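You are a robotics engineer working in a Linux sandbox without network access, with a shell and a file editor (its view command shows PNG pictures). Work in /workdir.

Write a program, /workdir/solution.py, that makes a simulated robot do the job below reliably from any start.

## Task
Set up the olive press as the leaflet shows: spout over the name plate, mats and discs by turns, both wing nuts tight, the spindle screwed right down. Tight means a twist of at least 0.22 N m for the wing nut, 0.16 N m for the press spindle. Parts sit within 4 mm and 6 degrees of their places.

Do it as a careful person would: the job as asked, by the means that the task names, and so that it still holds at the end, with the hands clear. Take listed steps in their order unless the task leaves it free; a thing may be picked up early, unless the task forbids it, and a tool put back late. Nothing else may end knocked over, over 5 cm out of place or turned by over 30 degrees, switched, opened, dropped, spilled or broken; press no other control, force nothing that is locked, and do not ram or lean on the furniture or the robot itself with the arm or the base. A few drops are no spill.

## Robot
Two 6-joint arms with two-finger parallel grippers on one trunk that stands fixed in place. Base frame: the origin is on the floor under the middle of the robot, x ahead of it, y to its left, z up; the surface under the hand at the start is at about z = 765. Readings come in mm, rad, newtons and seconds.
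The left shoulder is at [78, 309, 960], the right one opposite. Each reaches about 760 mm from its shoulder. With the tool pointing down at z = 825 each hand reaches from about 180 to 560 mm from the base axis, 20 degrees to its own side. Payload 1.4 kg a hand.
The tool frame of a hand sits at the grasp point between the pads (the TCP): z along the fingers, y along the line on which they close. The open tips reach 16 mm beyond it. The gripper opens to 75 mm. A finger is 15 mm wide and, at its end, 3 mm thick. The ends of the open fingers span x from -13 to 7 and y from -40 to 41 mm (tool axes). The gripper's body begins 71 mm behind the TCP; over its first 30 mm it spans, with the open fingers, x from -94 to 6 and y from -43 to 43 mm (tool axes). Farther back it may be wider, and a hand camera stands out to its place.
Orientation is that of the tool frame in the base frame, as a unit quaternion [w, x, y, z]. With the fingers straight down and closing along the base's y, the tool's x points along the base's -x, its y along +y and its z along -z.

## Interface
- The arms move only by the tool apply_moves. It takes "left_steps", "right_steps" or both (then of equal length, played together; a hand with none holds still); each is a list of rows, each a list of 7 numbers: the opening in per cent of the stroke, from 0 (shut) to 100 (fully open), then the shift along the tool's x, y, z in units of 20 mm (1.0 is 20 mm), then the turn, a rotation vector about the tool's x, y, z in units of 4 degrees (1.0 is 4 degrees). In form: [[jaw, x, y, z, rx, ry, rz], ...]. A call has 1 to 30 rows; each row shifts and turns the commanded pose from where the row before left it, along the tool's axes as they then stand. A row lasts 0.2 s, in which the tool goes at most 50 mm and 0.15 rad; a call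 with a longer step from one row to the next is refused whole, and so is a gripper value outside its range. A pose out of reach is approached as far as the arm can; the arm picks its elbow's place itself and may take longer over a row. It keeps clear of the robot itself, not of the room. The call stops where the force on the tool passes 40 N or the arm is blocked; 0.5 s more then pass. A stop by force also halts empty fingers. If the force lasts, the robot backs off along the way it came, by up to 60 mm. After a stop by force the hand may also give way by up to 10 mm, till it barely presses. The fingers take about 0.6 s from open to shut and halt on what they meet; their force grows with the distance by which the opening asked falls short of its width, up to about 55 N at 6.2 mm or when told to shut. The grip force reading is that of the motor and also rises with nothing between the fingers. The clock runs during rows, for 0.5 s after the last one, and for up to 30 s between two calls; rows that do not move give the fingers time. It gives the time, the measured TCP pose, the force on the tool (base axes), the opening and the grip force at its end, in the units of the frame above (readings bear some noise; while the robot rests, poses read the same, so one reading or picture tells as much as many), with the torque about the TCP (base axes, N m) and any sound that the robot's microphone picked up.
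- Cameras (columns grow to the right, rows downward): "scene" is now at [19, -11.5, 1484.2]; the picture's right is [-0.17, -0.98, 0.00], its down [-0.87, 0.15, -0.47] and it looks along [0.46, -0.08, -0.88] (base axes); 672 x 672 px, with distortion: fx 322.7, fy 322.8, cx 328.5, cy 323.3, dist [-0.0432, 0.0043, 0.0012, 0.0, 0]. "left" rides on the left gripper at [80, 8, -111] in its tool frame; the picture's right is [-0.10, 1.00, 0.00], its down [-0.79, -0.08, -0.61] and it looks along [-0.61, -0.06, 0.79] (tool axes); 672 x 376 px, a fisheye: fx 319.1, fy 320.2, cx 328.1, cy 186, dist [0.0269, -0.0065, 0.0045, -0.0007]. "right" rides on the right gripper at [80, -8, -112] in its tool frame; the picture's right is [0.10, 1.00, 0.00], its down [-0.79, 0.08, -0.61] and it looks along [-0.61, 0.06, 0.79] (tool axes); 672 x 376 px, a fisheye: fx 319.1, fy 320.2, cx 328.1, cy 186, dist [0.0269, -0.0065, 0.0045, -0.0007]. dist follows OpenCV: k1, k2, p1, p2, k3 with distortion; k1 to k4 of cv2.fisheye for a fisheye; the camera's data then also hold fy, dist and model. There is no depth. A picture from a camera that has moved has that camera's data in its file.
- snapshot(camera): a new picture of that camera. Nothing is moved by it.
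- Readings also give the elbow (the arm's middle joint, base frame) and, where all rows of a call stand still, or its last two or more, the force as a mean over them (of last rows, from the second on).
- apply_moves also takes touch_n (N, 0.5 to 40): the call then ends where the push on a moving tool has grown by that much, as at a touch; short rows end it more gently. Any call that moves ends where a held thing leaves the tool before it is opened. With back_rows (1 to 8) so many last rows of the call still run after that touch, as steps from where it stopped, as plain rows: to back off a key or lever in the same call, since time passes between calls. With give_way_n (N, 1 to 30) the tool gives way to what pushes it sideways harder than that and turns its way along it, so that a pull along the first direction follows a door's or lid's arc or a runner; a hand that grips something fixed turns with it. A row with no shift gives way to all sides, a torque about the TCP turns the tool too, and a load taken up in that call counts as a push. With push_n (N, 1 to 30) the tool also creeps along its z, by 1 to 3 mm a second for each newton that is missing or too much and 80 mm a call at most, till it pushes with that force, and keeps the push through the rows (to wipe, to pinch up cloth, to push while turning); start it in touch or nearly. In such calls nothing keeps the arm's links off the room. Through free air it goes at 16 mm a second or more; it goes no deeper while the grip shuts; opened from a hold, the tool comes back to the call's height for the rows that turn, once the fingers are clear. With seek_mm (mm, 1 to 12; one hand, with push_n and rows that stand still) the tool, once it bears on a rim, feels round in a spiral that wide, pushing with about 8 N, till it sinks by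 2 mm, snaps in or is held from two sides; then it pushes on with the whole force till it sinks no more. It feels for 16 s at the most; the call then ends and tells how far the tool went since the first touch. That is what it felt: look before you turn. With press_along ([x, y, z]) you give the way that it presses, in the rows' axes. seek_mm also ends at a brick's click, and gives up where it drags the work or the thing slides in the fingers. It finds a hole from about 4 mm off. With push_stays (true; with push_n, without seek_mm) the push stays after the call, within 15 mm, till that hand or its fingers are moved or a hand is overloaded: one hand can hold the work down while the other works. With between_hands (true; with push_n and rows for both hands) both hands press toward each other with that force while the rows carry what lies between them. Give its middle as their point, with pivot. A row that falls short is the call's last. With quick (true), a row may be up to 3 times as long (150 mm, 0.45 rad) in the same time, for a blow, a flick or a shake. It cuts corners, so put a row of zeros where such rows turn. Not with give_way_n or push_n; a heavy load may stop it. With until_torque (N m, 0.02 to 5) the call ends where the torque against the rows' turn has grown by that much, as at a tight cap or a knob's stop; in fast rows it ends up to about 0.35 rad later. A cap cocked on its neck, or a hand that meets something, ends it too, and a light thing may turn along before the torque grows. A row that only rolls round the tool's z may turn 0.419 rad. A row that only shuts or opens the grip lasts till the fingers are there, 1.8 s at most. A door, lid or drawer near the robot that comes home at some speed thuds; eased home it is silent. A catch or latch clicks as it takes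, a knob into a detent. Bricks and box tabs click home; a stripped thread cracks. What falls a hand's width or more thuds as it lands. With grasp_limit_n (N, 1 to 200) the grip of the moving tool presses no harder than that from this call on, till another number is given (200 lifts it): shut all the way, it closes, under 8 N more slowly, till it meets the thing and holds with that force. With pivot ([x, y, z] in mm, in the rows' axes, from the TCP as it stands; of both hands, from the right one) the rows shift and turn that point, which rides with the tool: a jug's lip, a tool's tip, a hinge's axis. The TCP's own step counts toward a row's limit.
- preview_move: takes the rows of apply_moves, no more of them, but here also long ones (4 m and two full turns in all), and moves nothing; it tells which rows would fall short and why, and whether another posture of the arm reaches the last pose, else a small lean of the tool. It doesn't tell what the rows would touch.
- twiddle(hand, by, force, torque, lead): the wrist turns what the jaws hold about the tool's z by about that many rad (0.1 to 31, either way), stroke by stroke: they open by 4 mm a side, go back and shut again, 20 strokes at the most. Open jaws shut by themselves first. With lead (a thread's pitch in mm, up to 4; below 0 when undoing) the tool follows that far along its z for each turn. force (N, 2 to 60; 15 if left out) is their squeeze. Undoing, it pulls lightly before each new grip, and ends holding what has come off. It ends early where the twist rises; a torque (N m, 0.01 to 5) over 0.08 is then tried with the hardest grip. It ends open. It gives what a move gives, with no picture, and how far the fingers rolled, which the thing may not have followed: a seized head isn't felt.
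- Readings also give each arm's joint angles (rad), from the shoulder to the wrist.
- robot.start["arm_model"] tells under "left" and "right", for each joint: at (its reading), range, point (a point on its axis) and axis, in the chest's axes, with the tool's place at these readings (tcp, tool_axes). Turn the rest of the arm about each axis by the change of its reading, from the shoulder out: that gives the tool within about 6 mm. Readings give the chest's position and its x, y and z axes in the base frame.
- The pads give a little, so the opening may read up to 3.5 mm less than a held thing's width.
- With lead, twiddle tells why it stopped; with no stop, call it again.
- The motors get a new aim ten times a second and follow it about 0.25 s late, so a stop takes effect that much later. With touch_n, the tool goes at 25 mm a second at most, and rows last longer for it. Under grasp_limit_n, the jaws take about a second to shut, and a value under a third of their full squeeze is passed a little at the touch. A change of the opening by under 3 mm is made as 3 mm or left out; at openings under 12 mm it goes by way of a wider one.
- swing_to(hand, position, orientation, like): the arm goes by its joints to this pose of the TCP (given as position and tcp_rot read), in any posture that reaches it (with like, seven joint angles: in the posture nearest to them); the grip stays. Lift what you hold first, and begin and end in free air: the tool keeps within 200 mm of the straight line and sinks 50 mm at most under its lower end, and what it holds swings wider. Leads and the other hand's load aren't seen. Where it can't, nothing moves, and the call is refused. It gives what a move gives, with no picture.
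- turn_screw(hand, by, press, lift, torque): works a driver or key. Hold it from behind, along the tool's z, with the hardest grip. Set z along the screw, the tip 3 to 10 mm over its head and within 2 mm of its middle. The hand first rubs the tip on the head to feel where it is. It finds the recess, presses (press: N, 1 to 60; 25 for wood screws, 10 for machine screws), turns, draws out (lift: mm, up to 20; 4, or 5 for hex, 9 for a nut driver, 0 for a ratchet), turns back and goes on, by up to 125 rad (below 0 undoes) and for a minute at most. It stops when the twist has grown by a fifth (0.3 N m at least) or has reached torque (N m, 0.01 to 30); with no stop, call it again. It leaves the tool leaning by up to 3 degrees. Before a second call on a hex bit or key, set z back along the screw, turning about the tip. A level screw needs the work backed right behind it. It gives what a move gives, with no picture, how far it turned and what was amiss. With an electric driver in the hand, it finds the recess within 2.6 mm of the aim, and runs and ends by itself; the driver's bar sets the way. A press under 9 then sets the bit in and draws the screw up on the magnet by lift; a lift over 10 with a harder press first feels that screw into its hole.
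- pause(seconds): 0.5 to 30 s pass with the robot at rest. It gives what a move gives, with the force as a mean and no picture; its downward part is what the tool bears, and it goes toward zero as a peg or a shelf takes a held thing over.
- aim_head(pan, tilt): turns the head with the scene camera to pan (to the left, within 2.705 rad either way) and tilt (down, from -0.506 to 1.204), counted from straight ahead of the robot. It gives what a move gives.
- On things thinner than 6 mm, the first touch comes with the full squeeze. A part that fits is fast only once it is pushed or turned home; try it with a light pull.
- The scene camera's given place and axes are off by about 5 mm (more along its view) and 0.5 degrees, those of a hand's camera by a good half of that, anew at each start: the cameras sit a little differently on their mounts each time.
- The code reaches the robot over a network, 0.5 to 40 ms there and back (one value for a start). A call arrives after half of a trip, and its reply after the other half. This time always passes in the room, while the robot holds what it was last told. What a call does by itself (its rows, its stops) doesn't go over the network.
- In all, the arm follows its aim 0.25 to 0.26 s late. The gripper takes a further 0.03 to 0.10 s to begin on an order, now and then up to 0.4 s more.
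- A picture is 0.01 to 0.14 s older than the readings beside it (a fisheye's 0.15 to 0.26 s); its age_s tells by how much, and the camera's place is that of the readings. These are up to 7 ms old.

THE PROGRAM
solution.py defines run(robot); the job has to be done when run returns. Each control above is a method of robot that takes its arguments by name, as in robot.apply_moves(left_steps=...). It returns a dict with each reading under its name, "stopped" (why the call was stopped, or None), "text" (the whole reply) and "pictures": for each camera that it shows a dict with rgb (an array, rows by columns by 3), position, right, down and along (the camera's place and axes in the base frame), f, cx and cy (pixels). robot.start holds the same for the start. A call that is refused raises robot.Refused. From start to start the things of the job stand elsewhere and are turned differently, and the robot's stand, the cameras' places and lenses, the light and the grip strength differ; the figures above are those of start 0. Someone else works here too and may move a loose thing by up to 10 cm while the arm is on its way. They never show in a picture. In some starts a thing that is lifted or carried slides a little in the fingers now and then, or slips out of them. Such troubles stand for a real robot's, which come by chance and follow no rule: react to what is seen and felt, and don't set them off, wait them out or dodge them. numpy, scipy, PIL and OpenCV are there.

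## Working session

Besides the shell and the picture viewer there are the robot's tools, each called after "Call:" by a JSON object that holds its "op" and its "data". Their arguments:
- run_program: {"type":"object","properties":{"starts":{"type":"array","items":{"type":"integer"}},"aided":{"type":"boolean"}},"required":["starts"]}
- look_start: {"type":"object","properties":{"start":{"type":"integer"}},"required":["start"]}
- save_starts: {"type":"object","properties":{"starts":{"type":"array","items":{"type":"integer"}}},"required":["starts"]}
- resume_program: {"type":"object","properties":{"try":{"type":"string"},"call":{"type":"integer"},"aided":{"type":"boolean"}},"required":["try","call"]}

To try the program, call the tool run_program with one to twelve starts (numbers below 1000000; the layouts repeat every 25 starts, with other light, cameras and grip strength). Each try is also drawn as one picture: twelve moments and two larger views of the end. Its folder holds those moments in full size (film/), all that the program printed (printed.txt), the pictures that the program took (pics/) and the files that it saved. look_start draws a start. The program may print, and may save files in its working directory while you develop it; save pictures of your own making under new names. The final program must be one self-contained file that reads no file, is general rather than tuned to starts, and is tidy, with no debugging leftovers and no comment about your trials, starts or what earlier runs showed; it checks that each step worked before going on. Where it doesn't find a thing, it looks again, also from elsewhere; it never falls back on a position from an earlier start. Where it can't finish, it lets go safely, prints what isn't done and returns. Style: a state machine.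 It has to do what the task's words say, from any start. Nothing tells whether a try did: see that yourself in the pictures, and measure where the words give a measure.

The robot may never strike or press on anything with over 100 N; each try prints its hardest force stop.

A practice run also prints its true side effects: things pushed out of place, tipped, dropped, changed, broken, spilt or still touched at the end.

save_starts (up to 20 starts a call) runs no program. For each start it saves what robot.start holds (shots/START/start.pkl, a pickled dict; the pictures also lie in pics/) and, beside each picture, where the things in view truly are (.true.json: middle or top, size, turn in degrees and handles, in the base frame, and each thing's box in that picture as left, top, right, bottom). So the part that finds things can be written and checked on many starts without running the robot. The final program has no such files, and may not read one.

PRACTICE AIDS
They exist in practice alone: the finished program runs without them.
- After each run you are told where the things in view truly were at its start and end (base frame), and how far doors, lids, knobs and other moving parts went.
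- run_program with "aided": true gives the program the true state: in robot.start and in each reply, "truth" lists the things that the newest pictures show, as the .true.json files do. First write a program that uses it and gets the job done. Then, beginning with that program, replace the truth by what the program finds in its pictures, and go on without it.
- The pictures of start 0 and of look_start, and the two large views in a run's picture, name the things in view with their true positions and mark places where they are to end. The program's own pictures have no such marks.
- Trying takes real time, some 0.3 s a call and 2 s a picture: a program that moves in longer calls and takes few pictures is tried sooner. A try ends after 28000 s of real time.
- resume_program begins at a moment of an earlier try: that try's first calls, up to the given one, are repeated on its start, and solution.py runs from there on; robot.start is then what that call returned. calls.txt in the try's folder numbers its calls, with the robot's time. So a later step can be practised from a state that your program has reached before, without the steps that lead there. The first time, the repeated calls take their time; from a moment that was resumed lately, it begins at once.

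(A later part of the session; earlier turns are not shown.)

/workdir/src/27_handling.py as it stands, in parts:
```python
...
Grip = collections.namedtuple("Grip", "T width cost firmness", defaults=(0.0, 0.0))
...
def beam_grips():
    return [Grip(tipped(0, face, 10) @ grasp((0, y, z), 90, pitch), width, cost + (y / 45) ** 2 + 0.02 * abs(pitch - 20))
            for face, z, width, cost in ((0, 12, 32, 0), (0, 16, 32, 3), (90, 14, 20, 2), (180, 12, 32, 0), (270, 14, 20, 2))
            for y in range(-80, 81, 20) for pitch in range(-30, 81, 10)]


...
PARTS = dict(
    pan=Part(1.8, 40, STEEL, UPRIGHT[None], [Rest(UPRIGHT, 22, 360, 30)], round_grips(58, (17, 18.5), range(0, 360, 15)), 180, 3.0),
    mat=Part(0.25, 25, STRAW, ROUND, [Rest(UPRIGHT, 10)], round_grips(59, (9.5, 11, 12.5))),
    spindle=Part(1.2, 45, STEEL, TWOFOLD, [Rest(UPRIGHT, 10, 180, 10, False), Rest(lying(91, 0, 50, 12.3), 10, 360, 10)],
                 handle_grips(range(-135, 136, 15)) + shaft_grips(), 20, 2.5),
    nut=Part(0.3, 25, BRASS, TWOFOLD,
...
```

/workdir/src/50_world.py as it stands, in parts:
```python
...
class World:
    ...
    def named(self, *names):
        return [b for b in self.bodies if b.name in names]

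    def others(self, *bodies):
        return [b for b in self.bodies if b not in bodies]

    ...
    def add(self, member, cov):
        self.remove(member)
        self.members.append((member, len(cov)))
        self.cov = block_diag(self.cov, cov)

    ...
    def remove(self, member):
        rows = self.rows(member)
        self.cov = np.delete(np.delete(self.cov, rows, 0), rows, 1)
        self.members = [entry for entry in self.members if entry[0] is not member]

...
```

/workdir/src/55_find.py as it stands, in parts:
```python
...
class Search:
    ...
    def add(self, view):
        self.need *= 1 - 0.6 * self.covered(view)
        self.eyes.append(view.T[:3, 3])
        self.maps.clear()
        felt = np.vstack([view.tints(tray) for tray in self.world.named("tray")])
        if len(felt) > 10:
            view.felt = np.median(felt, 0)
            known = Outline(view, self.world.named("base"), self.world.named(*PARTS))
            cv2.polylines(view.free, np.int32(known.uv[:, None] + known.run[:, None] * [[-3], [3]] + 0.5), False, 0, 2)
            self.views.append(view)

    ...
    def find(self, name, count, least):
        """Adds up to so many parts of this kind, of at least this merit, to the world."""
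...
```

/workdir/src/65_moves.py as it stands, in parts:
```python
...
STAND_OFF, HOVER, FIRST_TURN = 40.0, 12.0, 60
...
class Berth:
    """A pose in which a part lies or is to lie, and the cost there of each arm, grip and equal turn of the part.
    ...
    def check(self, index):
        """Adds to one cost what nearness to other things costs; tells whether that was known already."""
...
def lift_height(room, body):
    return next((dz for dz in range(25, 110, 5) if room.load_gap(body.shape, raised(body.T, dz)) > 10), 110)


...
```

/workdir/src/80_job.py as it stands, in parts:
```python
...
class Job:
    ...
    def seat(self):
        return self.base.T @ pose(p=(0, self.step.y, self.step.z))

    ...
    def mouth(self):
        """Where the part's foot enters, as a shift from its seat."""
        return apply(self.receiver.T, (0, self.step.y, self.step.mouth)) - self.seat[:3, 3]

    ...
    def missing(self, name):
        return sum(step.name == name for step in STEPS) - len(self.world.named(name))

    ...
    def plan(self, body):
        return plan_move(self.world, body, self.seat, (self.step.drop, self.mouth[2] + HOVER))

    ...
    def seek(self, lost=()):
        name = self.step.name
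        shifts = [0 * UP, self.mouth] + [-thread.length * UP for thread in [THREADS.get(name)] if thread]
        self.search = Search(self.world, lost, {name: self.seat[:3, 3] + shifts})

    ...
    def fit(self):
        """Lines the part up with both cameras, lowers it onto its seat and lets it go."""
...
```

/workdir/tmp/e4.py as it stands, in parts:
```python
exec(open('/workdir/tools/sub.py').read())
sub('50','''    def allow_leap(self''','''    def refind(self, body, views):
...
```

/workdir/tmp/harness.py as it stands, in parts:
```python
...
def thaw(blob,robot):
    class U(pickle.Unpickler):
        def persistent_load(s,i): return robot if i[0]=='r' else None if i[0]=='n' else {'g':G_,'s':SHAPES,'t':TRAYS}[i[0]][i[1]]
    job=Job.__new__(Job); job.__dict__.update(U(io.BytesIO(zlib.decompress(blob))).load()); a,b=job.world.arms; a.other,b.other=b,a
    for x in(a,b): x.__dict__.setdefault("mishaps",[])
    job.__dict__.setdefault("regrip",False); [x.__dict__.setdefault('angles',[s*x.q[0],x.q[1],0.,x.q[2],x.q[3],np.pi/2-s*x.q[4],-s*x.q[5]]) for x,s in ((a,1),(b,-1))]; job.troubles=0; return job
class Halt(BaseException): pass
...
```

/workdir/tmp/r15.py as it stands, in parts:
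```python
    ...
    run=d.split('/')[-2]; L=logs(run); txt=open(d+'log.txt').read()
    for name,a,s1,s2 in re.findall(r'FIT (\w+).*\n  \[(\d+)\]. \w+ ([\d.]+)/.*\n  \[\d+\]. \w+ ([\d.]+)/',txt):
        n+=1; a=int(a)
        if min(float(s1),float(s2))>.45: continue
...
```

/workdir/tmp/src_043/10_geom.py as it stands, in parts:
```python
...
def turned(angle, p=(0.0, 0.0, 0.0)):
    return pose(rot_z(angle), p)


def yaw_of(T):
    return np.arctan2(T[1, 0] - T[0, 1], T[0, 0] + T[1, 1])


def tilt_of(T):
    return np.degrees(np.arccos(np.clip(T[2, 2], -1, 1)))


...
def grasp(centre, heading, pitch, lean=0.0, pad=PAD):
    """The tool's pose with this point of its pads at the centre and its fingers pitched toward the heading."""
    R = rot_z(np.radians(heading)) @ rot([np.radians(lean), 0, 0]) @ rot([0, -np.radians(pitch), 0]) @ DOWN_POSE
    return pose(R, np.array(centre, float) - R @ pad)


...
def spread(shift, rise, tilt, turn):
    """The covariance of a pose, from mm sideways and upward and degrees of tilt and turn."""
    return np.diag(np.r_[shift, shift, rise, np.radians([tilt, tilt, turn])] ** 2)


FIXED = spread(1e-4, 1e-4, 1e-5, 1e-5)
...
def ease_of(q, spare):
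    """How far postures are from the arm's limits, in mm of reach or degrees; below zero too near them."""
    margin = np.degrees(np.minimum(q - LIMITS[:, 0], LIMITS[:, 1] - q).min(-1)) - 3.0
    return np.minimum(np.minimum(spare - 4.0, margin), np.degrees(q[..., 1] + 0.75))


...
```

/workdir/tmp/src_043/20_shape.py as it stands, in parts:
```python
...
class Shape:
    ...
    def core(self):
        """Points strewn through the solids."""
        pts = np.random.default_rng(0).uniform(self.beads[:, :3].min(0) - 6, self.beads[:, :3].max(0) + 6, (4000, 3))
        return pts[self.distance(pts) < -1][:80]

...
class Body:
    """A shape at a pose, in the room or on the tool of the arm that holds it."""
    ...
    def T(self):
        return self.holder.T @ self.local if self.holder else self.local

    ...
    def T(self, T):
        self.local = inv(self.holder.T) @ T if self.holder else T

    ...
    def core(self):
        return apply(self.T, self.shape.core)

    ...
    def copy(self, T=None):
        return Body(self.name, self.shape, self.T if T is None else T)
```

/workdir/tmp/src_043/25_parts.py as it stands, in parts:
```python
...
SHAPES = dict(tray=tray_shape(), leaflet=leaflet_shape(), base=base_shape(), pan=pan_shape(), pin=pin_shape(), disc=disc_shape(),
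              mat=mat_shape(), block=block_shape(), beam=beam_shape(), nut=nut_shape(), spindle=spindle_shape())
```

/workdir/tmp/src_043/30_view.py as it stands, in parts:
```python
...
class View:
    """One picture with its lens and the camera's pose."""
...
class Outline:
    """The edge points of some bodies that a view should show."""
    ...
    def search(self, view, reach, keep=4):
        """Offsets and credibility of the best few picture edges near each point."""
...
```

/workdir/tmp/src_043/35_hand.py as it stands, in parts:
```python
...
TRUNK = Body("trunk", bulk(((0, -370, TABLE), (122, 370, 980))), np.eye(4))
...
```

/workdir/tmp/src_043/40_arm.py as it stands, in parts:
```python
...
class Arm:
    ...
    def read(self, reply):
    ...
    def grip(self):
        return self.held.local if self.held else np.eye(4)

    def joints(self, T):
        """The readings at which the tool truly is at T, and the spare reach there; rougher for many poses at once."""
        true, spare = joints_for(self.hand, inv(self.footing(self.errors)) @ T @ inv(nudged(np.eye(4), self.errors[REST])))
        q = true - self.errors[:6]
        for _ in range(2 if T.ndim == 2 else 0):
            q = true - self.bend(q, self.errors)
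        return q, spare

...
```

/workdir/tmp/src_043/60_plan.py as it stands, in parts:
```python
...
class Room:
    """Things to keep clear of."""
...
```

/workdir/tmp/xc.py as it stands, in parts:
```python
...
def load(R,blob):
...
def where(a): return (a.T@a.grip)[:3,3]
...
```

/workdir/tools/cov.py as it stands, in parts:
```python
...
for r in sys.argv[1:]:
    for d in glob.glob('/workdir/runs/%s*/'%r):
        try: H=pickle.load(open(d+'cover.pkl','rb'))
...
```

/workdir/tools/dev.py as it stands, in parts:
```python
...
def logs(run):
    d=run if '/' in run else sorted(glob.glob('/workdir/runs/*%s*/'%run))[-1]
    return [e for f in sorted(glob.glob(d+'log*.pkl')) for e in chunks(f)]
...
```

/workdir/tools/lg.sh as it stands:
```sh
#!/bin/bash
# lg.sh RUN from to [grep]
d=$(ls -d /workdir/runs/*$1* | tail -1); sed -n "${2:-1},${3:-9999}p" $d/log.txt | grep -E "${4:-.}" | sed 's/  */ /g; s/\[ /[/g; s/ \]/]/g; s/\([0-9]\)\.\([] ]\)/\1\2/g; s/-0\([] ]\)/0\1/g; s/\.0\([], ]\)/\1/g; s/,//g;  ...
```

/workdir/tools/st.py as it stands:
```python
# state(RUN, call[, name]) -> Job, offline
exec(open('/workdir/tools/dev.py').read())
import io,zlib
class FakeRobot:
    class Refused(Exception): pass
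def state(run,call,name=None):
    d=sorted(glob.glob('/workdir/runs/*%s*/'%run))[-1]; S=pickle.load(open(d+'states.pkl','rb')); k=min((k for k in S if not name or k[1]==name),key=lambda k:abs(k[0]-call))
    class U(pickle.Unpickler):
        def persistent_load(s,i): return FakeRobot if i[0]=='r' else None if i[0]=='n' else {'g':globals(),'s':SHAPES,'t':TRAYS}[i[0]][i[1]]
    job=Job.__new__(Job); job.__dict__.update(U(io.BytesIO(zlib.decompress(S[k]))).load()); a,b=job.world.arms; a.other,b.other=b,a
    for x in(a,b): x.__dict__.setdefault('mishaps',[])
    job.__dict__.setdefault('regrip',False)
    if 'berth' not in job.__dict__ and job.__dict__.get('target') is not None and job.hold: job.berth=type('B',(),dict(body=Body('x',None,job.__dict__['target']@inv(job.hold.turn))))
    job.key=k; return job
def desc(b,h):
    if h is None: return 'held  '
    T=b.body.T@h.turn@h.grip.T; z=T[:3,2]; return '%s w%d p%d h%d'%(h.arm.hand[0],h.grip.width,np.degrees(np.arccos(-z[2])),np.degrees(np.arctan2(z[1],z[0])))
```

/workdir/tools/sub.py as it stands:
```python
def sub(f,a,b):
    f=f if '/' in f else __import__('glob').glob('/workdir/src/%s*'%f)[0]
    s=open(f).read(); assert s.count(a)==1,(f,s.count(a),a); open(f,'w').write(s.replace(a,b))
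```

View /workdir/tmp/m.png

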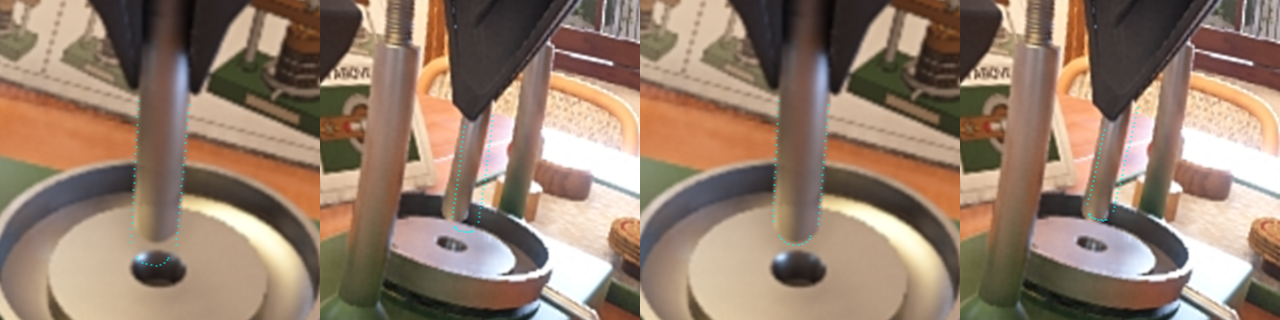

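```bash
cd /workdir && python - <<'E'
import re,glob,collections,numpy as np
D=collections.defaultdict(list)
for f in glob.glob('/workdir/runs/035*/log.txt')+glob.glob('/workdir/runs/04[13]*/log.txt'):
    for n,s in re.findall(r'PICK (\w+).*\n  \[\d+\]. \w+ ([\d.]+)/',open(f).read()): D[n].append(float(s))
for n,v in D.items(): print(n,len(v),sorted(v)[:12])
E
cat > tmp/r7.py <<'E'
exec(open('/workdir/tools/st.py').read())
for d in sorted(glob.glob('/workdir/runs/%s_*/'%sys.argv[1])):
    run=d.split('/')[-2]; S=pickle.load(open(d+'states.pkl','rb')); n=0
    for k in S:
        if k[1]!='pick': continue
        job=state(run,k[0],'pick'); h=job.hold; old=job.part.T@h.turn@h.grip.T; t=time.time()
        c,legs=job.plan(job.part); t=time.time()-t
        if not legs: print(run,k,'NONE'); continue
        g=legs[0][0][1]; new=job.part.T@g.turn@g.grip.T
        if not np.allclose(old,new,atol=1e-3) or g.arm is not h.arm or t>8: print(run,k[0],job.part.name,'%.0fs'%t,desc(legs[0][0][0],h),'->',round(c),[(desc(*a),desc(*b),int(b[1].grip.T[1,3]),round(tilt_of(b[0].body.T))) for a,b in legs],flush=True)
E
(OMP_NUM_THREADS=1 timeout 560 python tmp/r7.py 041 > tmp/o1.txt 2>&1 &  OMP_NUM_THREADS=1 timeout 560 python tmp/r7.py 035 > tmp/o2.txt 2>&1; wait); cat tmp/o1.txt tmp/o2.txt | cut -c1-220; python tmp/srch.py '043_start11[18]' nut | grep -v old | grep t12 | cut -c1-260;  python tmp/srch.py '043_start106' pin | cut -c1-260
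```

```text
pan 40 [0.61, 0.61, 0.61, 0.64, 0.64, 0.65, 0.65, 0.65, 0.66, 0.66, 0.67, 0.67]
pin 45 [0.19, 0.34, 0.35, 0.39, 0.42, 0.46, 0.46, 0.49, 0.52, 0.52, 0.54, 0.54]
mat 101 [0.12, 0.24, 0.65, 0.65, 0.67, 0.7, 0.71, 0.73, 0.73, 0.73, 0.74, 0.75]
disc 61 [0.55, 0.58, 0.58, 0.6, 0.6, 0.61, 0.62, 0.62, 0.62, 0.63, 0.63, 0.64]
block 39 [0.07, 0.2, 0.42, 0.49, 0.56, 0.59, 0.59, 0.59, 0.61, 0.61, 0.63, 0.63]
beam 38 [0.48, 0.49, 0.51, 0.51, 0.51, 0.52, 0.54, 0.54, 0.54, 0.55, 0.56, 0.56]
nut 82 [0.03, 0.05, 0.06, 0.28, 0.29, 0.3, 0.35, 0.36, 0.37, 0.43, 0.46, 0.46]
spindle 40 [0.14, 0.44, 0.45, 0.46, 0.46, 0.57, 0.57, 0.58, 0.6, 0.61, 0.62, 0.63]
041_start155 320 beam 1s r w32 p32 h-29 -> 34 [('l w32 p52 h-29', 'l w32 p50 h-90', -64, 0)]
041_start162 312 beam 0s l w32 p56 h-65 -> 30 [('r w32 p41 h50', 'r w32 p29 h90', 44, 0)]
041_start162 317 beam 0s l w32 p56 h-65 -> 30 [('r w32 p41 h50', 'r w32 p29 h90', 44, 0)]
035_start131 635 nut 2s r w41 p27 h-105 -> 27 [('r w19 p2 h-123', 'r w19 p0 h0', 0, 0), ('r w19 p25 h22', 'r w19 p24 h42', 0, 0)]
035_start137 289 beam 0s r w32 p29 h1 -> 28 [('r w32 p40 h51', 'r w32 p29 h89', 44, 0)]
   old 10 found pin [331.1 116.9 787.4] y21 t91.6 TRUE {(367.0, 140.0, 789.0, 107)}Traceback (most recent call last):
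  File "/workdir/tmp/srch.py", line 31, in <module>
    replay(run,call,m.group(1),int(ids[0]),int(ids[-1]))
    ~~~~~~^^^^^^^^^^^^^^^^^^^^^^^^^^^^^^^^^^^^^^^^^^^^^^
  File "/workdir/tmp/srch.py", line 7, in replay
    if body in W.bodies: job.lose(body)
                         ~~~~~~~~^^^^^^
  File "/workdir/src/80_job.py", line 97, in lose
    self.lost.append(body)
    ^^^^^^^^^
AttributeError: 'Job' object has no attribute 'lost'. Did you mean: 'lose'?
Traceback (most recent call last):
  File "/workdir/tmp/srch.py", line 31, in <module>
    replay(run,call,m.group(1),int(ids[0]),int(ids[-1]))
    ~~~~~~^^^^^^^^^^^^^^^^^^^^^^^^^^^^^^^^^^^^^^^^^^^^^^
  File "/workdir/tmp/srch.py", line 7, in replay
    if body in W.bodies: job.lose(body)
                         ~~~~~~~~^^^^^^
  File "/workdir/src/80_job.py", line 97, in lose
    self.lost.append(body)
    ^^^^^^^^^
AttributeError: 'Job' object has no attribute 'lost'. Did you mean: 'lose'?
```

```bash
cd /workdir && sed -i "s/job.__dict__.setdefault('regrip',False)/job.__dict__.setdefault('regrip',False); job.__dict__.setdefault('lost',[])/" tools/st.py && sed -i 's/job.__dict__.setdefault("regrip",False);/job.__dict__.setdefault("regrip",False); job.__dict__.setdefault("lost",[]);/' tmp/harness.py; cat > tmp/r17.py <<'E'
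exec(open('/workdir/tools/st.py').read())
for run,c in (('041_start166',280),('041_start166',316),('041_start155',300)):
    job=state(run,c,'pick'); body=job.part; part=PARTS['beam']; room=Room(job.world.others(body)+[TRUNK]); print(job.key,job.seat[:3,3],np.degrees(yaw_of(job.seat)))
    s=Berth(job.world.arms,room,body,part.grips,part.turns,(0,lift_height(room,body)))
    g=Berth(job.world.arms,room,body.copy(job.seat),part.grips,part.turns,(0,job.mouth[2]+HOVER)); R=[]
    for i in zip(*np.where(np.isfinite(g.cost))):
        g.check(i); arm=job.world.arms[i[0]]
        for t in (0,1):
            if np.isfinite(s.cost[i[0],i[1],t]): s.check((i[0],i[1],t))
        R.append((round(g.cost[i],1),round(s.cost[i[:2]].min(),1),desc(g,g.holds[i]),part.grips[i[1]].T[:3,3].round().tolist(),ease_of(*arm.joints(g.stations[2][i[1:]][None]))[0].round(1),ease_of(*arm.joints(g.stations[2][i[1:]])).round(1),np.degrees(arm.joints(g.stations[2][i[1:]])[0]).round().tolist(),round(arm.joints(g.stations[2][i[1:]])[1])))
    for r in sorted(R)[:7]: print('  ',*r)
E
python tmp/r17.py; python tmp/srch.py '043_start11[18]' nut | grep -v old | grep t12 | cut -c1-260;  python tmp/srch.py '043_start106' pin | cut -c1-260
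```

```text
(279, 'pick') [551.5  -15.3  896.83] 0.46295587124668536
   0.2 inf l w32 p70 h-89 [-0.0, 14.0, 15.0] 23.7 23.4 [-21.0, 51.0, 57.0, 28.0, -62.0, -42.0] 37
   0.4 inf l w32 p70 h-89 [-0.0, -26.0, 15.0] 20.9 20.6 [-17.0, 49.0, 60.0, 33.0, -64.0, -49.0] 42
   0.4 inf r w32 p69 h90 [-0.0, 14.0, 15.0] 21.1 20.7 [18.0, 48.0, 61.0, 29.0, 64.0, 48.0] 43
   0.9 inf r w32 p69 h90 [-0.0, -26.0, 15.0] 18.6 18.1 [14.0, 48.0, 61.0, 38.0, 67.0, 57.0] 44
   1.1 inf r w32 p59 h90 [-0.0, -26.0, 16.0] 17.1 17.1 [16.0, 52.0, 47.0, 56.0, 57.0, 63.0] 21
   1.2 inf l w32 p70 h-89 [-0.0, -46.0, 15.0] 19.7 19.3 [-14.0, 48.0, 60.0, 37.0, -66.0, -53.0] 43
   1.3 inf l w32 p70 h-89 [-0.0, -6.0, 15.0] 22.3 21.9 [-19.0, 50.0, 59.0, 30.0, -63.0, -45.0] 40
(316, 'pick') [551.4  -15.03 896.83] 0.44933738819309554
   0.2 inf l w32 p70 h-89 [-0.0, 14.0, 15.0] 23.7 23.4 [-21.0, 51.0, 57.0, 28.0, -62.0, -42.0] 37
   0.4 inf l w32 p70 h-89 [-0.0, -26.0, 15.0] 20.9 20.6 [-16.0, 49.0, 60.0, 33.0, -64.0, -49.0] 42
   0.4 inf r w32 p69 h90 [-0.0, 14.0, 15.0] 21.1 20.8 [18.0, 48.0, 61.0, 29.0, 64.0, 48.0] 44
   0.9 inf r w32 p59 h90 [-0.0, -26.0, 16.0] 17.5 17.5 [16.0, 52.0, 47.0, 56.0, 57.0, 63.0] 21
   0.9 inf r w32 p69 h90 [-0.0, -26.0, 15.0] 18.6 18.2 [14.0, 47.0, 61.0, 38.0, 67.0, 57.0] 44
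   1.2 inf l w32 p70 h-89 [-0.0, -46.0, 15.0] 19.7 19.3 [-14.0, 48.0, 60.0, 37.0, -66.0, -53.0] 43
   1.2 inf r w32 p59 h90 [-0.0, -6.0, 16.0] 15.9 15.9 [18.0, 53.0, 46.0, 53.0, 56.0, 59.0] 20
(302, 'pick') [543.83  -6.08 896.9 ] -0.02660776403967314
   0.1 inf l w32 p60 h-90 [-0.0, -26.0, 16.0] 22.3 22.3 [-18.0, 50.0, 50.0, 51.0, -55.0, -53.0] 26
   0.2 inf l w32 p70 h-90 [-0.0, 14.0, 15.0] 24.0 23.6 [-20.0, 48.0, 63.0, 26.0, -61.0, -39.0] 47
   0.3 inf l w32 p60 h-90 [-0.0, -6.0, 16.0] 19.5 19.5 [-20.0, 52.0, 48.0, 49.0, -54.0, -50.0] 23
   0.3 inf r w32 p69 h90 [-0.0, 14.0, 15.0] 22.4 21.6 [19.0, 49.0, 61.0, 28.0, 63.0, 49.0] 44
   0.4 inf l w32 p70 h-90 [-0.0, -26.0, 15.0] 21.3 20.8 [-16.0, 46.0, 65.0, 32.0, -64.0, -46.0] 52
   0.6 inf l w32 p60 h-90 [-0.0, -46.0, 16.0] 24.1 24.1 [-16.0, 50.0, 51.0, 54.0, -56.0, -57.0] 28
   0.6 inf r w32 p69 h90 [-0.0, -26.0, 15.0] 19.8 18.9 [15.0, 47.0, 63.0, 35.0, 66.0, 57.0] 46
043_start111 452 view 1 nut [ 409.1  -386.54  782.21] y161 t129 7s plan 2s 86 [('r w41 p0 h120', 'r w41 p38 h29', 92, 0), ('l w41 p12 h-149', 'l w41 p50 h-50', 30, 0), ('r w19 p30 h78', 'r w19 p24 h47', 0, 0.0)]
043_start118 421 view 1 nut [ 387.42 -284.45  782.7 ] y-33 t124 9s plan 4s 86 [('r w41 p14 h43', 'r w41 p17 h-110', 92, 0), ('r w41 p51 h70', 'r w41 p40 h89', 0, 0), ('r w19 p35 h22', 'r w19 p34 h62', 0, 0.0)]
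043_start118 580 view 8 nut [ 372.59 -151.01  773.  ] y-8 t124 8s plan 2s 88 [('r w41 p13 h69', 'r w41 p17 h-110', 92, 0), ('r w41 p51 h70', 'r w41 p40 h89', 0, 0), ('r w19 p19 h22', 'r w19 p19 h42', 0, 0.0)]
   old 10 found pin [331.1 116.9 787.4] y21 t91.6 TRUE {(367.0, 140.0, 789.0, 107)}
043_start106 128 view 10 pin [561.8  104.08 778.12] y75 t94 17s plan 5s 58 [('l w12 p16 h-72', 'l w12 p10 h40', 90, 0), ('l w12 p10 h-140', 'l w12 p79 h9', 0, 0.0)]
```

```bash
cd /workdir && cat > tmp/r17.py <<'E'
exec(open('/workdir/tools/st.py').read())
G=[(y,z,p) for z in (12,16) for y in range(-80,81,20) for p in (20,30,40,45,50,53,56)]
grips=[Grip(grasp((0,y,z),90,p),32,0) for y,z,p in G]
for run,c in (('041_start166',280),('041_start155',300)):
    job=state(run,c,'pick'); body=job.part; part=PARTS['beam']; room=Room(job.world.others(body)+[TRUNK]); print(job.key,body.p,np.degrees(yaw_of(body.T)))
    s=Berth(job.world.arms,room,body,grips,part.turns,(0,lift_height(room,body)))
    f=Berth(job.world.arms,room,body.copy(turned(0,(350,-40,765))),grips,part.turns,(0,30))
    g=Berth(job.world.arms,room,body.copy(job.seat),grips,part.turns,(0,job.mouth[2]+HOVER)); R=[]
    for i in zip(*np.where(np.isfinite(g.cost))):
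        g.check(i); arm=job.world.arms[i[0]]
        for t in (0,1):
            if np.isfinite(s.cost[i[0],i[1],t]): s.check((i[0],i[1],t))
        if np.isfinite(f.floor[i[1],0]): R.append((round(g.cost[i],1),round(s.cost[i[:2]].min(),1),f.floor[i[1],0].round(1),desc(g,g.holds[i]),G[i[1]],ease_of(*arm.joints(g.stations[2][i[1:]])).round(1),np.degrees(arm.joints(g.stations[2][i[1:]])[0]).round().astype(int).tolist(),round(arm.joints(g.stations[2][i[1:]])[1])))
    R.sort()
    for r in R[:7]+[r for r in R if r[1]<99][:5]: print('  ',*r)
E
python tmp/r17.py
```

```text
(279, 'pick') [ 339.16 -275.65  778.63] 164.46982205081994
   13.9 inf 0.6 r w32 p49 h90 (-80, 12, 50) 1.9 [12, 57, 31, 78, 49, 74] 6
   15.5 inf 0.6 r w32 p49 h90 (-60, 12, 50) 1.1 [14, 58, 30, 76, 49, 71] 5
(302, 'pick') [ 372.95 -365.88  778.15] 1.9228379562939286
   4.7 15.6 0.6 l w32 p50 h-90 (-80, 12, 50) 8.0 [-14, 54, 38, 72, -48, -65] 12
   6.0 inf 0.0 l w32 p50 h-90 (-80, 16, 50) 6.3 [-14, 54, 36, 74, -48, -65] 10
   6.1 inf 0.6 l w32 p50 h-90 (-60, 12, 50) 6.1 [-17, 55, 36, 71, -47, -62] 10
   9.1 inf 0.0 l w32 p50 h-90 (-60, 16, 50) 4.4 [-17, 56, 34, 72, -47, -62] 8
   11.1 inf 0.6 l w32 p50 h-90 (-40, 12, 50) 3.4 [-19, 57, 33, 70, -46, -59] 7
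   11.3 10.6 0.6 r w32 p49 h90 (-80, 12, 50) 3.3 [13, 56, 33, 76, 49, 75] 7
   14.1 6.6 0.6 r w32 p49 h90 (-60, 12, 50) 1.8 [15, 57, 31, 75, 48, 72] 6
   4.7 15.6 0.6 l w32 p50 h-90 (-80, 12, 50) 8.0 [-14, 54, 38, 72, -48, -65] 12
   11.3 10.6 0.6 r w32 p49 h90 (-80, 12, 50) 3.3 [13, 56, 33, 76, 49, 75] 7
   14.1 6.6 0.6 r w32 p49 h90 (-60, 12, 50) 1.8 [15, 57, 31, 75, 48, 72] 6
   14.5 10.5 0.0 r w32 p49 h90 (-80, 16, 50) 1.6 [13, 57, 31, 78, 49, 75] 6
```

```bash
cd /workdir && sed -i 's/for p in (20,30,40,45,50,53,56)/for p in (-20,-30,-34,-37,-40)/' tmp/r17.py && python tmp/r17.py; W=130 tools/lg.sh 041_start166 1 900 | awk '/PICK beam/{f=1} f{print} /PICK nut/{if(f)exit}' | grep -vE "CARRY" | cut -c1-80 | paste - -
```

```text
(279, 'pick') [ 339.16 -275.65  778.63] 164.46982205081994
   2.2 -0.9 0.0 r w32 p39 h90 (40, 16, -40) 12.0 [12, 56, 43, 72, 40, -103] 17
   2.3 -0.9 0.0 r w32 p39 h90 (60, 16, -40) 11.9 [9, 55, 44, 73, 40, -100] 18
   3.3 -0.9 1.0 r w32 p36 h90 (60, 12, -37) 10.1 [10, 56, 41, 75, 37, -100] 15
   3.4 -0.9 0.0 r w32 p39 h90 (80, 16, -40) 10.0 [7, 55, 44, 75, 40, -97] 18
   3.4 inf 0.0 l w32 p40 h-89 (80, 16, -40) 10.0 [-10, 57, 40, 75, -39, 103] 14
   3.5 -0.9 1.0 r w32 p36 h90 (40, 12, -37) 9.7 [12, 56, 40, 74, 36, -103] 14
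   3.9 -0.9 0.0 r w32 p39 h90 (20, 16, -40) 9.2 [14, 56, 41, 71, 39, -106] 15
   2.2 -0.9 0.0 r w32 p39 h90 (40, 16, -40) 12.0 [12, 56, 43, 72, 40, -103] 17
   2.3 -0.9 0.0 r w32 p39 h90 (60, 16, -40) 11.9 [9, 55, 44, 73, 40, -100] 18
   3.3 -0.9 1.0 r w32 p36 h90 (60, 12, -37) 10.1 [10, 56, 41, 75, 37, -100] 15
   3.4 -0.9 0.0 r w32 p39 h90 (80, 16, -40) 10.0 [7, 55, 44, 75, 40, -97] 18
   3.5 -0.9 1.0 r w32 p36 h90 (40, 12, -37) 9.7 [12, 56, 40, 74, 36, -103] 14
(302, 'pick') [ 372.95 -365.88  778.15] 1.9228379562939286
   1.7 -1.0 0.0 r w32 p39 h90 (40, 16, -40) 12.9 [13, 55, 43, 72, 40, -102] 17
   2.3 -1.0 0.0 r w32 p39 h90 (60, 16, -40) 11.8 [11, 55, 45, 73, 40, -99] 18
   3.0 -1.0 0.0 r w32 p39 h90 (20, 16, -40) 10.5 [15, 57, 41, 71, 39, -104] 15
   3.3 -1.0 0.0 r w32 p39 h90 (80, 16, -40) 10.2 [8, 54, 45, 75, 40, -96] 19
   3.5 0.2 1.0 r w32 p36 h90 (60, 12, -37) 9.8 [11, 55, 42, 75, 37, -99] 16
   3.6 -1.0 1.0 r w32 p36 h90 (40, 12, -37) 9.7 [13, 56, 40, 74, 37, -102] 14
   3.7 inf 0.0 l w32 p40 h-90 (80, 16, -40) 9.4 [-10, 53, 48, 72, -39, 106] 24
   1.7 -1.0 0.0 r w32 p39 h90 (40, 16, -40) 12.9 [13, 55, 43, 72, 40, -102] 17
   2.3 -1.0 0.0 r w32 p39 h90 (60, 16, -40) 11.8 [11, 55, 45, 73, 40, -99] 18
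   3.0 -1.0 0.0 r w32 p39 h90 (20, 16, -40) 10.5 [15, 57, 41, 71, 39, -104] 15
   3.3 -1.0 0.0 r w32 p39 h90 (80, 16, -40) 10.2 [8, 54, 45, 75, 40, -96] 19
   3.5 0.2 1.0 r w32 p36 h90 (60, 12, -37) 9.8 [11, 55, 42, 75, 37, -99] 16
279 1392s PICK beam right w32 o48 p32 h67	 [54]r beam 0.73/111 d0.4/0.1 [339.3 -275.8 779] y164 t5.1 
 closed 31.7 miss [0.2 0 -0.4]	 [55]r beam 0.49/108 d2.3/2.5 [339.6 -274.3 806.6] y164 t6.3 
295 1458s SET_DOWN beam right w33 o49 p28 h-30	 [56]r beam 0.54/107 d1.9/1.8 [387.1 -44.8 796.5] y61 t1.5 
 [57]r beam 0.82/110 d2.7/1.4 [388.7 -47.6 768.5] y60 t2.7 	300 1472s PICK beam right w32 o48 p33 h-31
 [58]r beam 0.81/110 d1.7/0.9 [387.7 -46.9 767.3] y60 t2.4 	 closed 31.7 miss [-1.3 -0.8 -0.1]
 [59]r beam 0.56/109 d1.1/0.8 [387.3 -48.6 791.1] y60 t3.1 	311 1495s SET_DOWN beam right w33 o49 p30 h-30
 [60]r beam 0.54/108 d0.7/0.8 [384.4 -45.1 793.6] y61 t1.1 	 [61]r beam 0.81/109 d3.1/1.3 [388.1 -49 768.1] y61 t2.3 
316 1508s PICK beam right w32 o48 p32 h-29	 [62]r beam 0.81/110 d1.1/0.8 [387.6 -48.9 767.1] y61 t2 
 closed 31.7 miss [-1.2 0.2 0.2]	 [63]r beam 0.53/108 d1.2/1.6 [386.9 -50.7 790.1] y61 t3.6 
327 1531s SET_DOWN beam right w33 o49 p29 h-30	 [64]r beam 0.53/108 d0.5/0.6 [385 -44.8 794.1] y60 t0.7 
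 [65]r beam 0.81/109 d2.8/1.1 [389.6 -47.1 768.5] y60 t2.5 	332 1545s PICK beam right w32 o48 p32 h-31
 [66]r beam 0.82/110 d1.3/0.5 [389.6 -47.7 767.3] y60 t2.5 	 closed 31.7 miss [1.6 0.1 1.2]
 [67]r beam 0.56/108 d0.5/1.3 [388.9 -48.1 789.7] y60 t3.5 	346 1576s SET_DOWN beam right w33 o49 p29 h-29
 [68]r beam 0.54/108 d0.5/0.3 [385.5 -45.6 792.4] y60 t0.2 	 [69]r beam 0.81/110 d2.6/0.9 [388.7 -48.6 768.2] y61 t2.1 
351 1591s PICK beam right w32 o48 p32 h-29	 [70]r beam 0.83/105 d3.0/2.2 [388.2 -48.9 765.2] y61 t0.9 
 closed 31.7 miss [-2 0.1 -0.1]	 [71]r beam 0.59/68 d4.0/5.5 [385.4 -49.7 785.3] y61 t5.8 
365 1645s FIT beam right w33 o49 p35 h92	 [72]r beam 0.63/68 d0.9/0.4 [550.5 -16.3 938.8] y-179 t0.2 
 [73]l beam 0.80/50 d3.3/5.3 [550.7 -17.3 941.9] y-179 t5.3 	 settle 4 lower True mouth [0 0 30] from [-0.4 -0.1 0] to [1.5 -0.5 1.4]
384 1775s INSPECT beam 	 [74]l beam 0.70/77 d2.3/2.9 [552.5 -15.8 895.9] y178 t1.5 
 [75]r beam 0.74/100 d1.6/3 [551.9 -14.4 896.5] y-179 t0.5 	386 1779s PICK nut right w19 o35 p49 h30
```

```bash
cd /workdir && python - <<'E'
exec(open('/workdir/tools/sub.py').read())
sub('27','cost + (y / 45) ** 2 + 0.02 * abs(pitch - 20))','cost + (y / 45) ** 2 + ((pitch - 20) / 45) ** 4)')
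sub('27','for pitch in range(-30, 81, 10)]','for pitch in range(-40, 81, 10)]')
sub('55','''            known = Outline(view, self.world.named("base"), self.world.named(*PARTS))
''','''            bare = [Body(b.name, SHAPES[b.name], b.T) for b in self.world.named("base", "tray")]
            known = Outline(view, bare, self.world.named(*PARTS))
''')
sub('27','cost + (y / 45) ** 2 + ((pitch - 20) / 45) ** 4)','cost + (y / 45) ** 2 + 0.02 * abs(pitch - 20) + 3 * (pitch < -30))')
E
grep -n "def beam_grips" -A4 src/27_handling.py | cut -c1-200; sed -n '/^def tray_shape/,/return s/p' src/25_parts.py | head -24
cat > tmp/r18.py <<'E'
exec(open('/workdir/tools/st.py').read())
import re
def V(d):
    v=View(dict(d['pic'],rgb=cv2.imdecode(d['pic']['rgb'],1))); v.T=d['T']; v.free=np.unpackbits(d['free']).reshape(v.free.shape); return v
for d in sorted(sum([glob.glob('/workdir/runs/%s*/'%a) for a in sys.argv[1:]],[])):
    run=d.split('/')[-2]; L=logs(run); job=state(run,0,'pick'); W=job.world; old=W.named(*PARTS); txt=open(d+'log.txt').read().split('PICK')[0]
    ids=[int(i) for i in re.findall(r'\n  \[(\d+)\]',txt)]
    for b in old: W.remove(b)
    job.seek(); t=time.time(); used=0
    for n,i in enumerate(ids):
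        v=V(L[i])
        if n in(0,2): tray=min(W.named('tray'),key=lambda b:np.linalg.norm(b.p-v.T[:3,3])); fit(v,[tray.copy()],block_diag(spread(2,2,.5,.5),FIXED))
        job.search.add(v)
        if n>=3 and any(map(job.missing,PARTS)):
            used=n+1
            for name in PARTS: job.search.find(name,job.missing(name),1)
    r=[]
    for b in old:
        c=min(W.named(b.name),key=lambda c:np.linalg.norm(c.core.mean(0)-b.core.mean(0)),default=None)
        e=(np.linalg.norm(c.core.mean(0)-b.core.mean(0)),np.degrees(np.arccos(min(1,c.T[:3,2]@b.T[:3,2])))) if c else (999,0)
        if e[0]>2.5 or e[1]>6: r.append('%s %.0fmm %.0fdeg'%(b.name,*e))
    print(run,'%.0fs'%(time.time()-t),used,len(ids),r,flush=True)
E
(OMP_NUM_THREADS=1 timeout 1500 python tmp/r18.py 041 043_start11[458] > tmp/o1.txt 2>&1 &  OMP_NUM_THREADS=1 timeout 1500 python tmp/r18.py 035 043_start12 043_start109 043_start117 > tmp/o2.txt 2>&1; wait); cat tmp/o1.txt tmp/o2.txt | cut -c1-220
```

```text
40:def beam_grips():
41-    return [Grip(tipped(0, face, 10) @ grasp((0, y, z), 90, pitch), width, cost + (y / 45) ** 2 + 0.02 * abs(pitch - 20) + 3 * (pitch < -30))
42-            for face, z, width, cost in ((0, 12, 32, 0), (0, 16, 32, 3), (90, 14, 20, 2), (180, 12, 32, 0), (270, 14, 20, 2))
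43-            for y in range(-80, 81, 20) for pitch in range(-40, 81, 10)]
44-
def tray_shape(pedestals=(), rails=(), **sockets):
    s = Shape(6.0)
    for out, reach, length in (((1, 0, 0), 120, 144), ((-1, 0, 0), 120, 144), ((0, 1, 0), 150, 114), ((0, -1, 0), 150, 114)):
        out = np.array(out, float)
        run = np.cross(UP, out) * length
        for r, z, normal, weight in ((reach - 0.4, 11.6, UP + out, 1.0), (reach - 5.2, 11.6, UP - out, 1.0),
                                     (reach - 0.4, 1.4, out - UP, 0.4), (reach - 5.3, 8.3, -out - UP, 0.4)):
            s.line(out * r + run + UP * z, out * r - run + UP * z, normal, hint=GREEN, crease=0.0, fillet=0.5, rim=weight)
        ends = [out * (reach - 5.5) - run * 1.03, out * (reach - 0.2) + run * 1.03 + 11.8 * UP]
        s.box(np.min(ends, 0), np.max(ends, 0))
    s.box((-119, -149, 0), (119, 149, FELT))
    s.spacing = 4.0
    for at in pedestals:
        s.circle(18, PEDESTAL, (1, 1), at, **UNSEEN)
        s.tube(17.8, 0, PEDESTAL - 0.2, at)
        s.tube(4.5, 0, PEDESTAL + 4, at)
    for name, (at, r, top, bore) in sockets.items():
        s.sockets[name] = (*at, FELT)
        s.circle(r, top, (1, 1), at)
        s.circle(r, FELT, (1, -1), at, hint=YELLOW)
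        s.circle(bore, top, (-1, 0), at, hint=LIGHT, **PAINTED)
        s.rod((*at, FELT + 1), (*at, top - 1), r)
        s.tube(r - 0.1, 0, top - 0.1, at, bore + 0.1)
    for x, y in rails:
Still running in the background as job /tmp/bash_jobs.1000/8d6bf4657adb (pid 8055).
```

```bash
cd /workdir; cat /tmp/bash_jobs.1000/8d6bf4657adb/rc 2>/dev/null; echo ---; cat tmp/o1.txt; echo ---; cat tmp/o2.txt; ps aux | grep python | head
```

```text
---
041_start150 67s 8 8 ['spindle 5mm 1deg', 'disc 136mm 8deg']
041_start151 57s 4 4 ['nut 3mm 2deg', 'beam 12mm 1deg', 'disc 139mm 7deg']
041_start152 85s 6 6 ['block 7mm 1deg']
041_start153 76s 5 5 ['mat 3mm 1deg']
041_start155 68s 4 4 ['nut 3mm 3deg', 'block 3mm 0deg', 'disc 141mm 9deg']
041_start157 67s 4 4 ['mat 3mm 4deg', 'spindle 999mm 0deg', 'disc 141mm 9deg']
041_start158 81s 5 5 ['mat 3mm 0deg']
041_start161 63s 5 5 ['mat 3mm 0deg', 'block 8mm 1deg']
---
035_start125 77s 5 5 ['mat 3mm 1deg', 'mat 3mm 2deg', 'spindle 3mm 1deg', 'beam 15mm 0deg']
035_start129 61s 5 5 ['mat 4mm 0deg', 'spindle 5mm 4deg', 'nut 3mm 1deg']
035_start131 81s 5 5 ['mat 3mm 1deg', 'spindle 999mm 0deg', 'block 7mm 1deg']
035_start135 75s 5 5 []
035_start137 74s 5 5 ['mat 3mm 1deg', 'mat 3mm 2deg', 'beam 1mm 13deg']
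035_start138 63s 5 5 ['mat 4mm 0deg', 'disc 3mm 9deg']
035_start144 66s 5 5 ['block 3mm 0deg']
035_start145 63s 6 6 ['mat 3mm 3deg', 'nut 3mm 3deg', 'spindle 999mm 0deg']
agent     8064  0.0  0.0   7696  3216 ?        S    10:01   0:00 timeout 1500 python tmp/r18.py 041 043_start11[458]
agent     8065  0.0  0.0   7696  3252 ?        S    10:01   0:00 timeout 1500 python tmp/r18.py 035 043_start12 043_start109 043_start117
agent     8090  0.0  0.0   4320  2652 ?        S    10:11   0:00 grep python
```

```bash
cd /workdir; wc -l src/*.py; cat tools/b.py; cat tmp/r18.py
```

```text
   167 src/10_geom.py
   174 src/20_shape.py
   197 src/25_parts.py
    97 src/27_handling.py
   195 src/30_view.py
    86 src/32_search.py
    77 src/35_hand.py
   186 src/40_arm.py
   153 src/50_world.py
   127 src/55_find.py
   128 src/60_plan.py
   160 src/65_moves.py
    86 src/70_skills.py
   417 src/80_job.py
  2250 total
# b.py [final] [UNTIL=n] [SURVEY=1] [RUN call [state]] : build solution.py
import sys,glob,pickle,base64
A=sys.argv[1:]; s=''.join(open(f).read() for f in sorted(glob.glob('/workdir/src/*.py')))
if 'final' not in A:
    s+=open('/workdir/tmp/harness.py').read()+''.join(a+'\n' for a in A if '=' in a); A=[a for a in A if '=' not in a]
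    if A:
        d=sorted(glob.glob('/workdir/runs/*%s*/'%A[0]))[-1]; S=pickle.load(open(d+'states.pkl','rb')); k=[k for k in S if k[0]==int(A[1]) and (len(A)<3 or k[1]==A[2])][0]
        s+='RESUME=%r\nBLOB=%r\n'%(k,base64.b64encode(S[k]).decode()); print(d,k)
compile(s,'s','exec'); open('/workdir/solution.py','w').write(s)
exec(open('/workdir/tools/st.py').read())
import re
def V(d):
    v=View(dict(d['pic'],rgb=cv2.imdecode(d['pic']['rgb'],1))); v.T=d['T']; v.free=np.unpackbits(d['free']).reshape(v.free.shape); return v
for d in sorted(sum([glob.glob('/workdir/runs/%s*/'%a) for a in sys.argv[1:]],[])):
    run=d.split('/')[-2]; L=logs(run); job=state(run,0,'pick'); W=job.world; old=W.named(*PARTS); txt=open(d+'log.txt').read().split('PICK')[0]
    ids=[int(i) for i in re.findall(r'\n  \[(\d+)\]',txt)]
    for b in old: W.remove(b)
    job.seek(); t=time.time(); used=0
    for n,i in enumerate(ids):
        v=V(L[i])
        if n in(0,2): tray=min(W.named('tray'),key=lambda b:np.linalg.norm(b.p-v.T[:3,3])); fit(v,[tray.copy()],block_diag(spread(2,2,.5,.5),FIXED))
        job.search.add(v)
        if n>=3 and any(map(job.missing,PARTS)):
            used=n+1
            for name in PARTS: job.search.find(name,job.missing(name),1)
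    r=[]
    for b in old:
        c=min(W.named(b.name),key=lambda c:np.linalg.norm(c.core.mean(0)-b.core.mean(0)),default=None)
        e=(np.linalg.norm(c.core.mean(0)-b.core.mean(0)),np.degrees(np.arccos(min(1,c.T[:3,2]@b.T[:3,2])))) if c else (999,0)
        if e[0]>2.5 or e[1]>6: r.append('%s %.0fmm %.0fdeg'%(b.name,*e))
    print(run,'%.0fs'%(time.time()-t),used,len(ids),r,flush=True)
```

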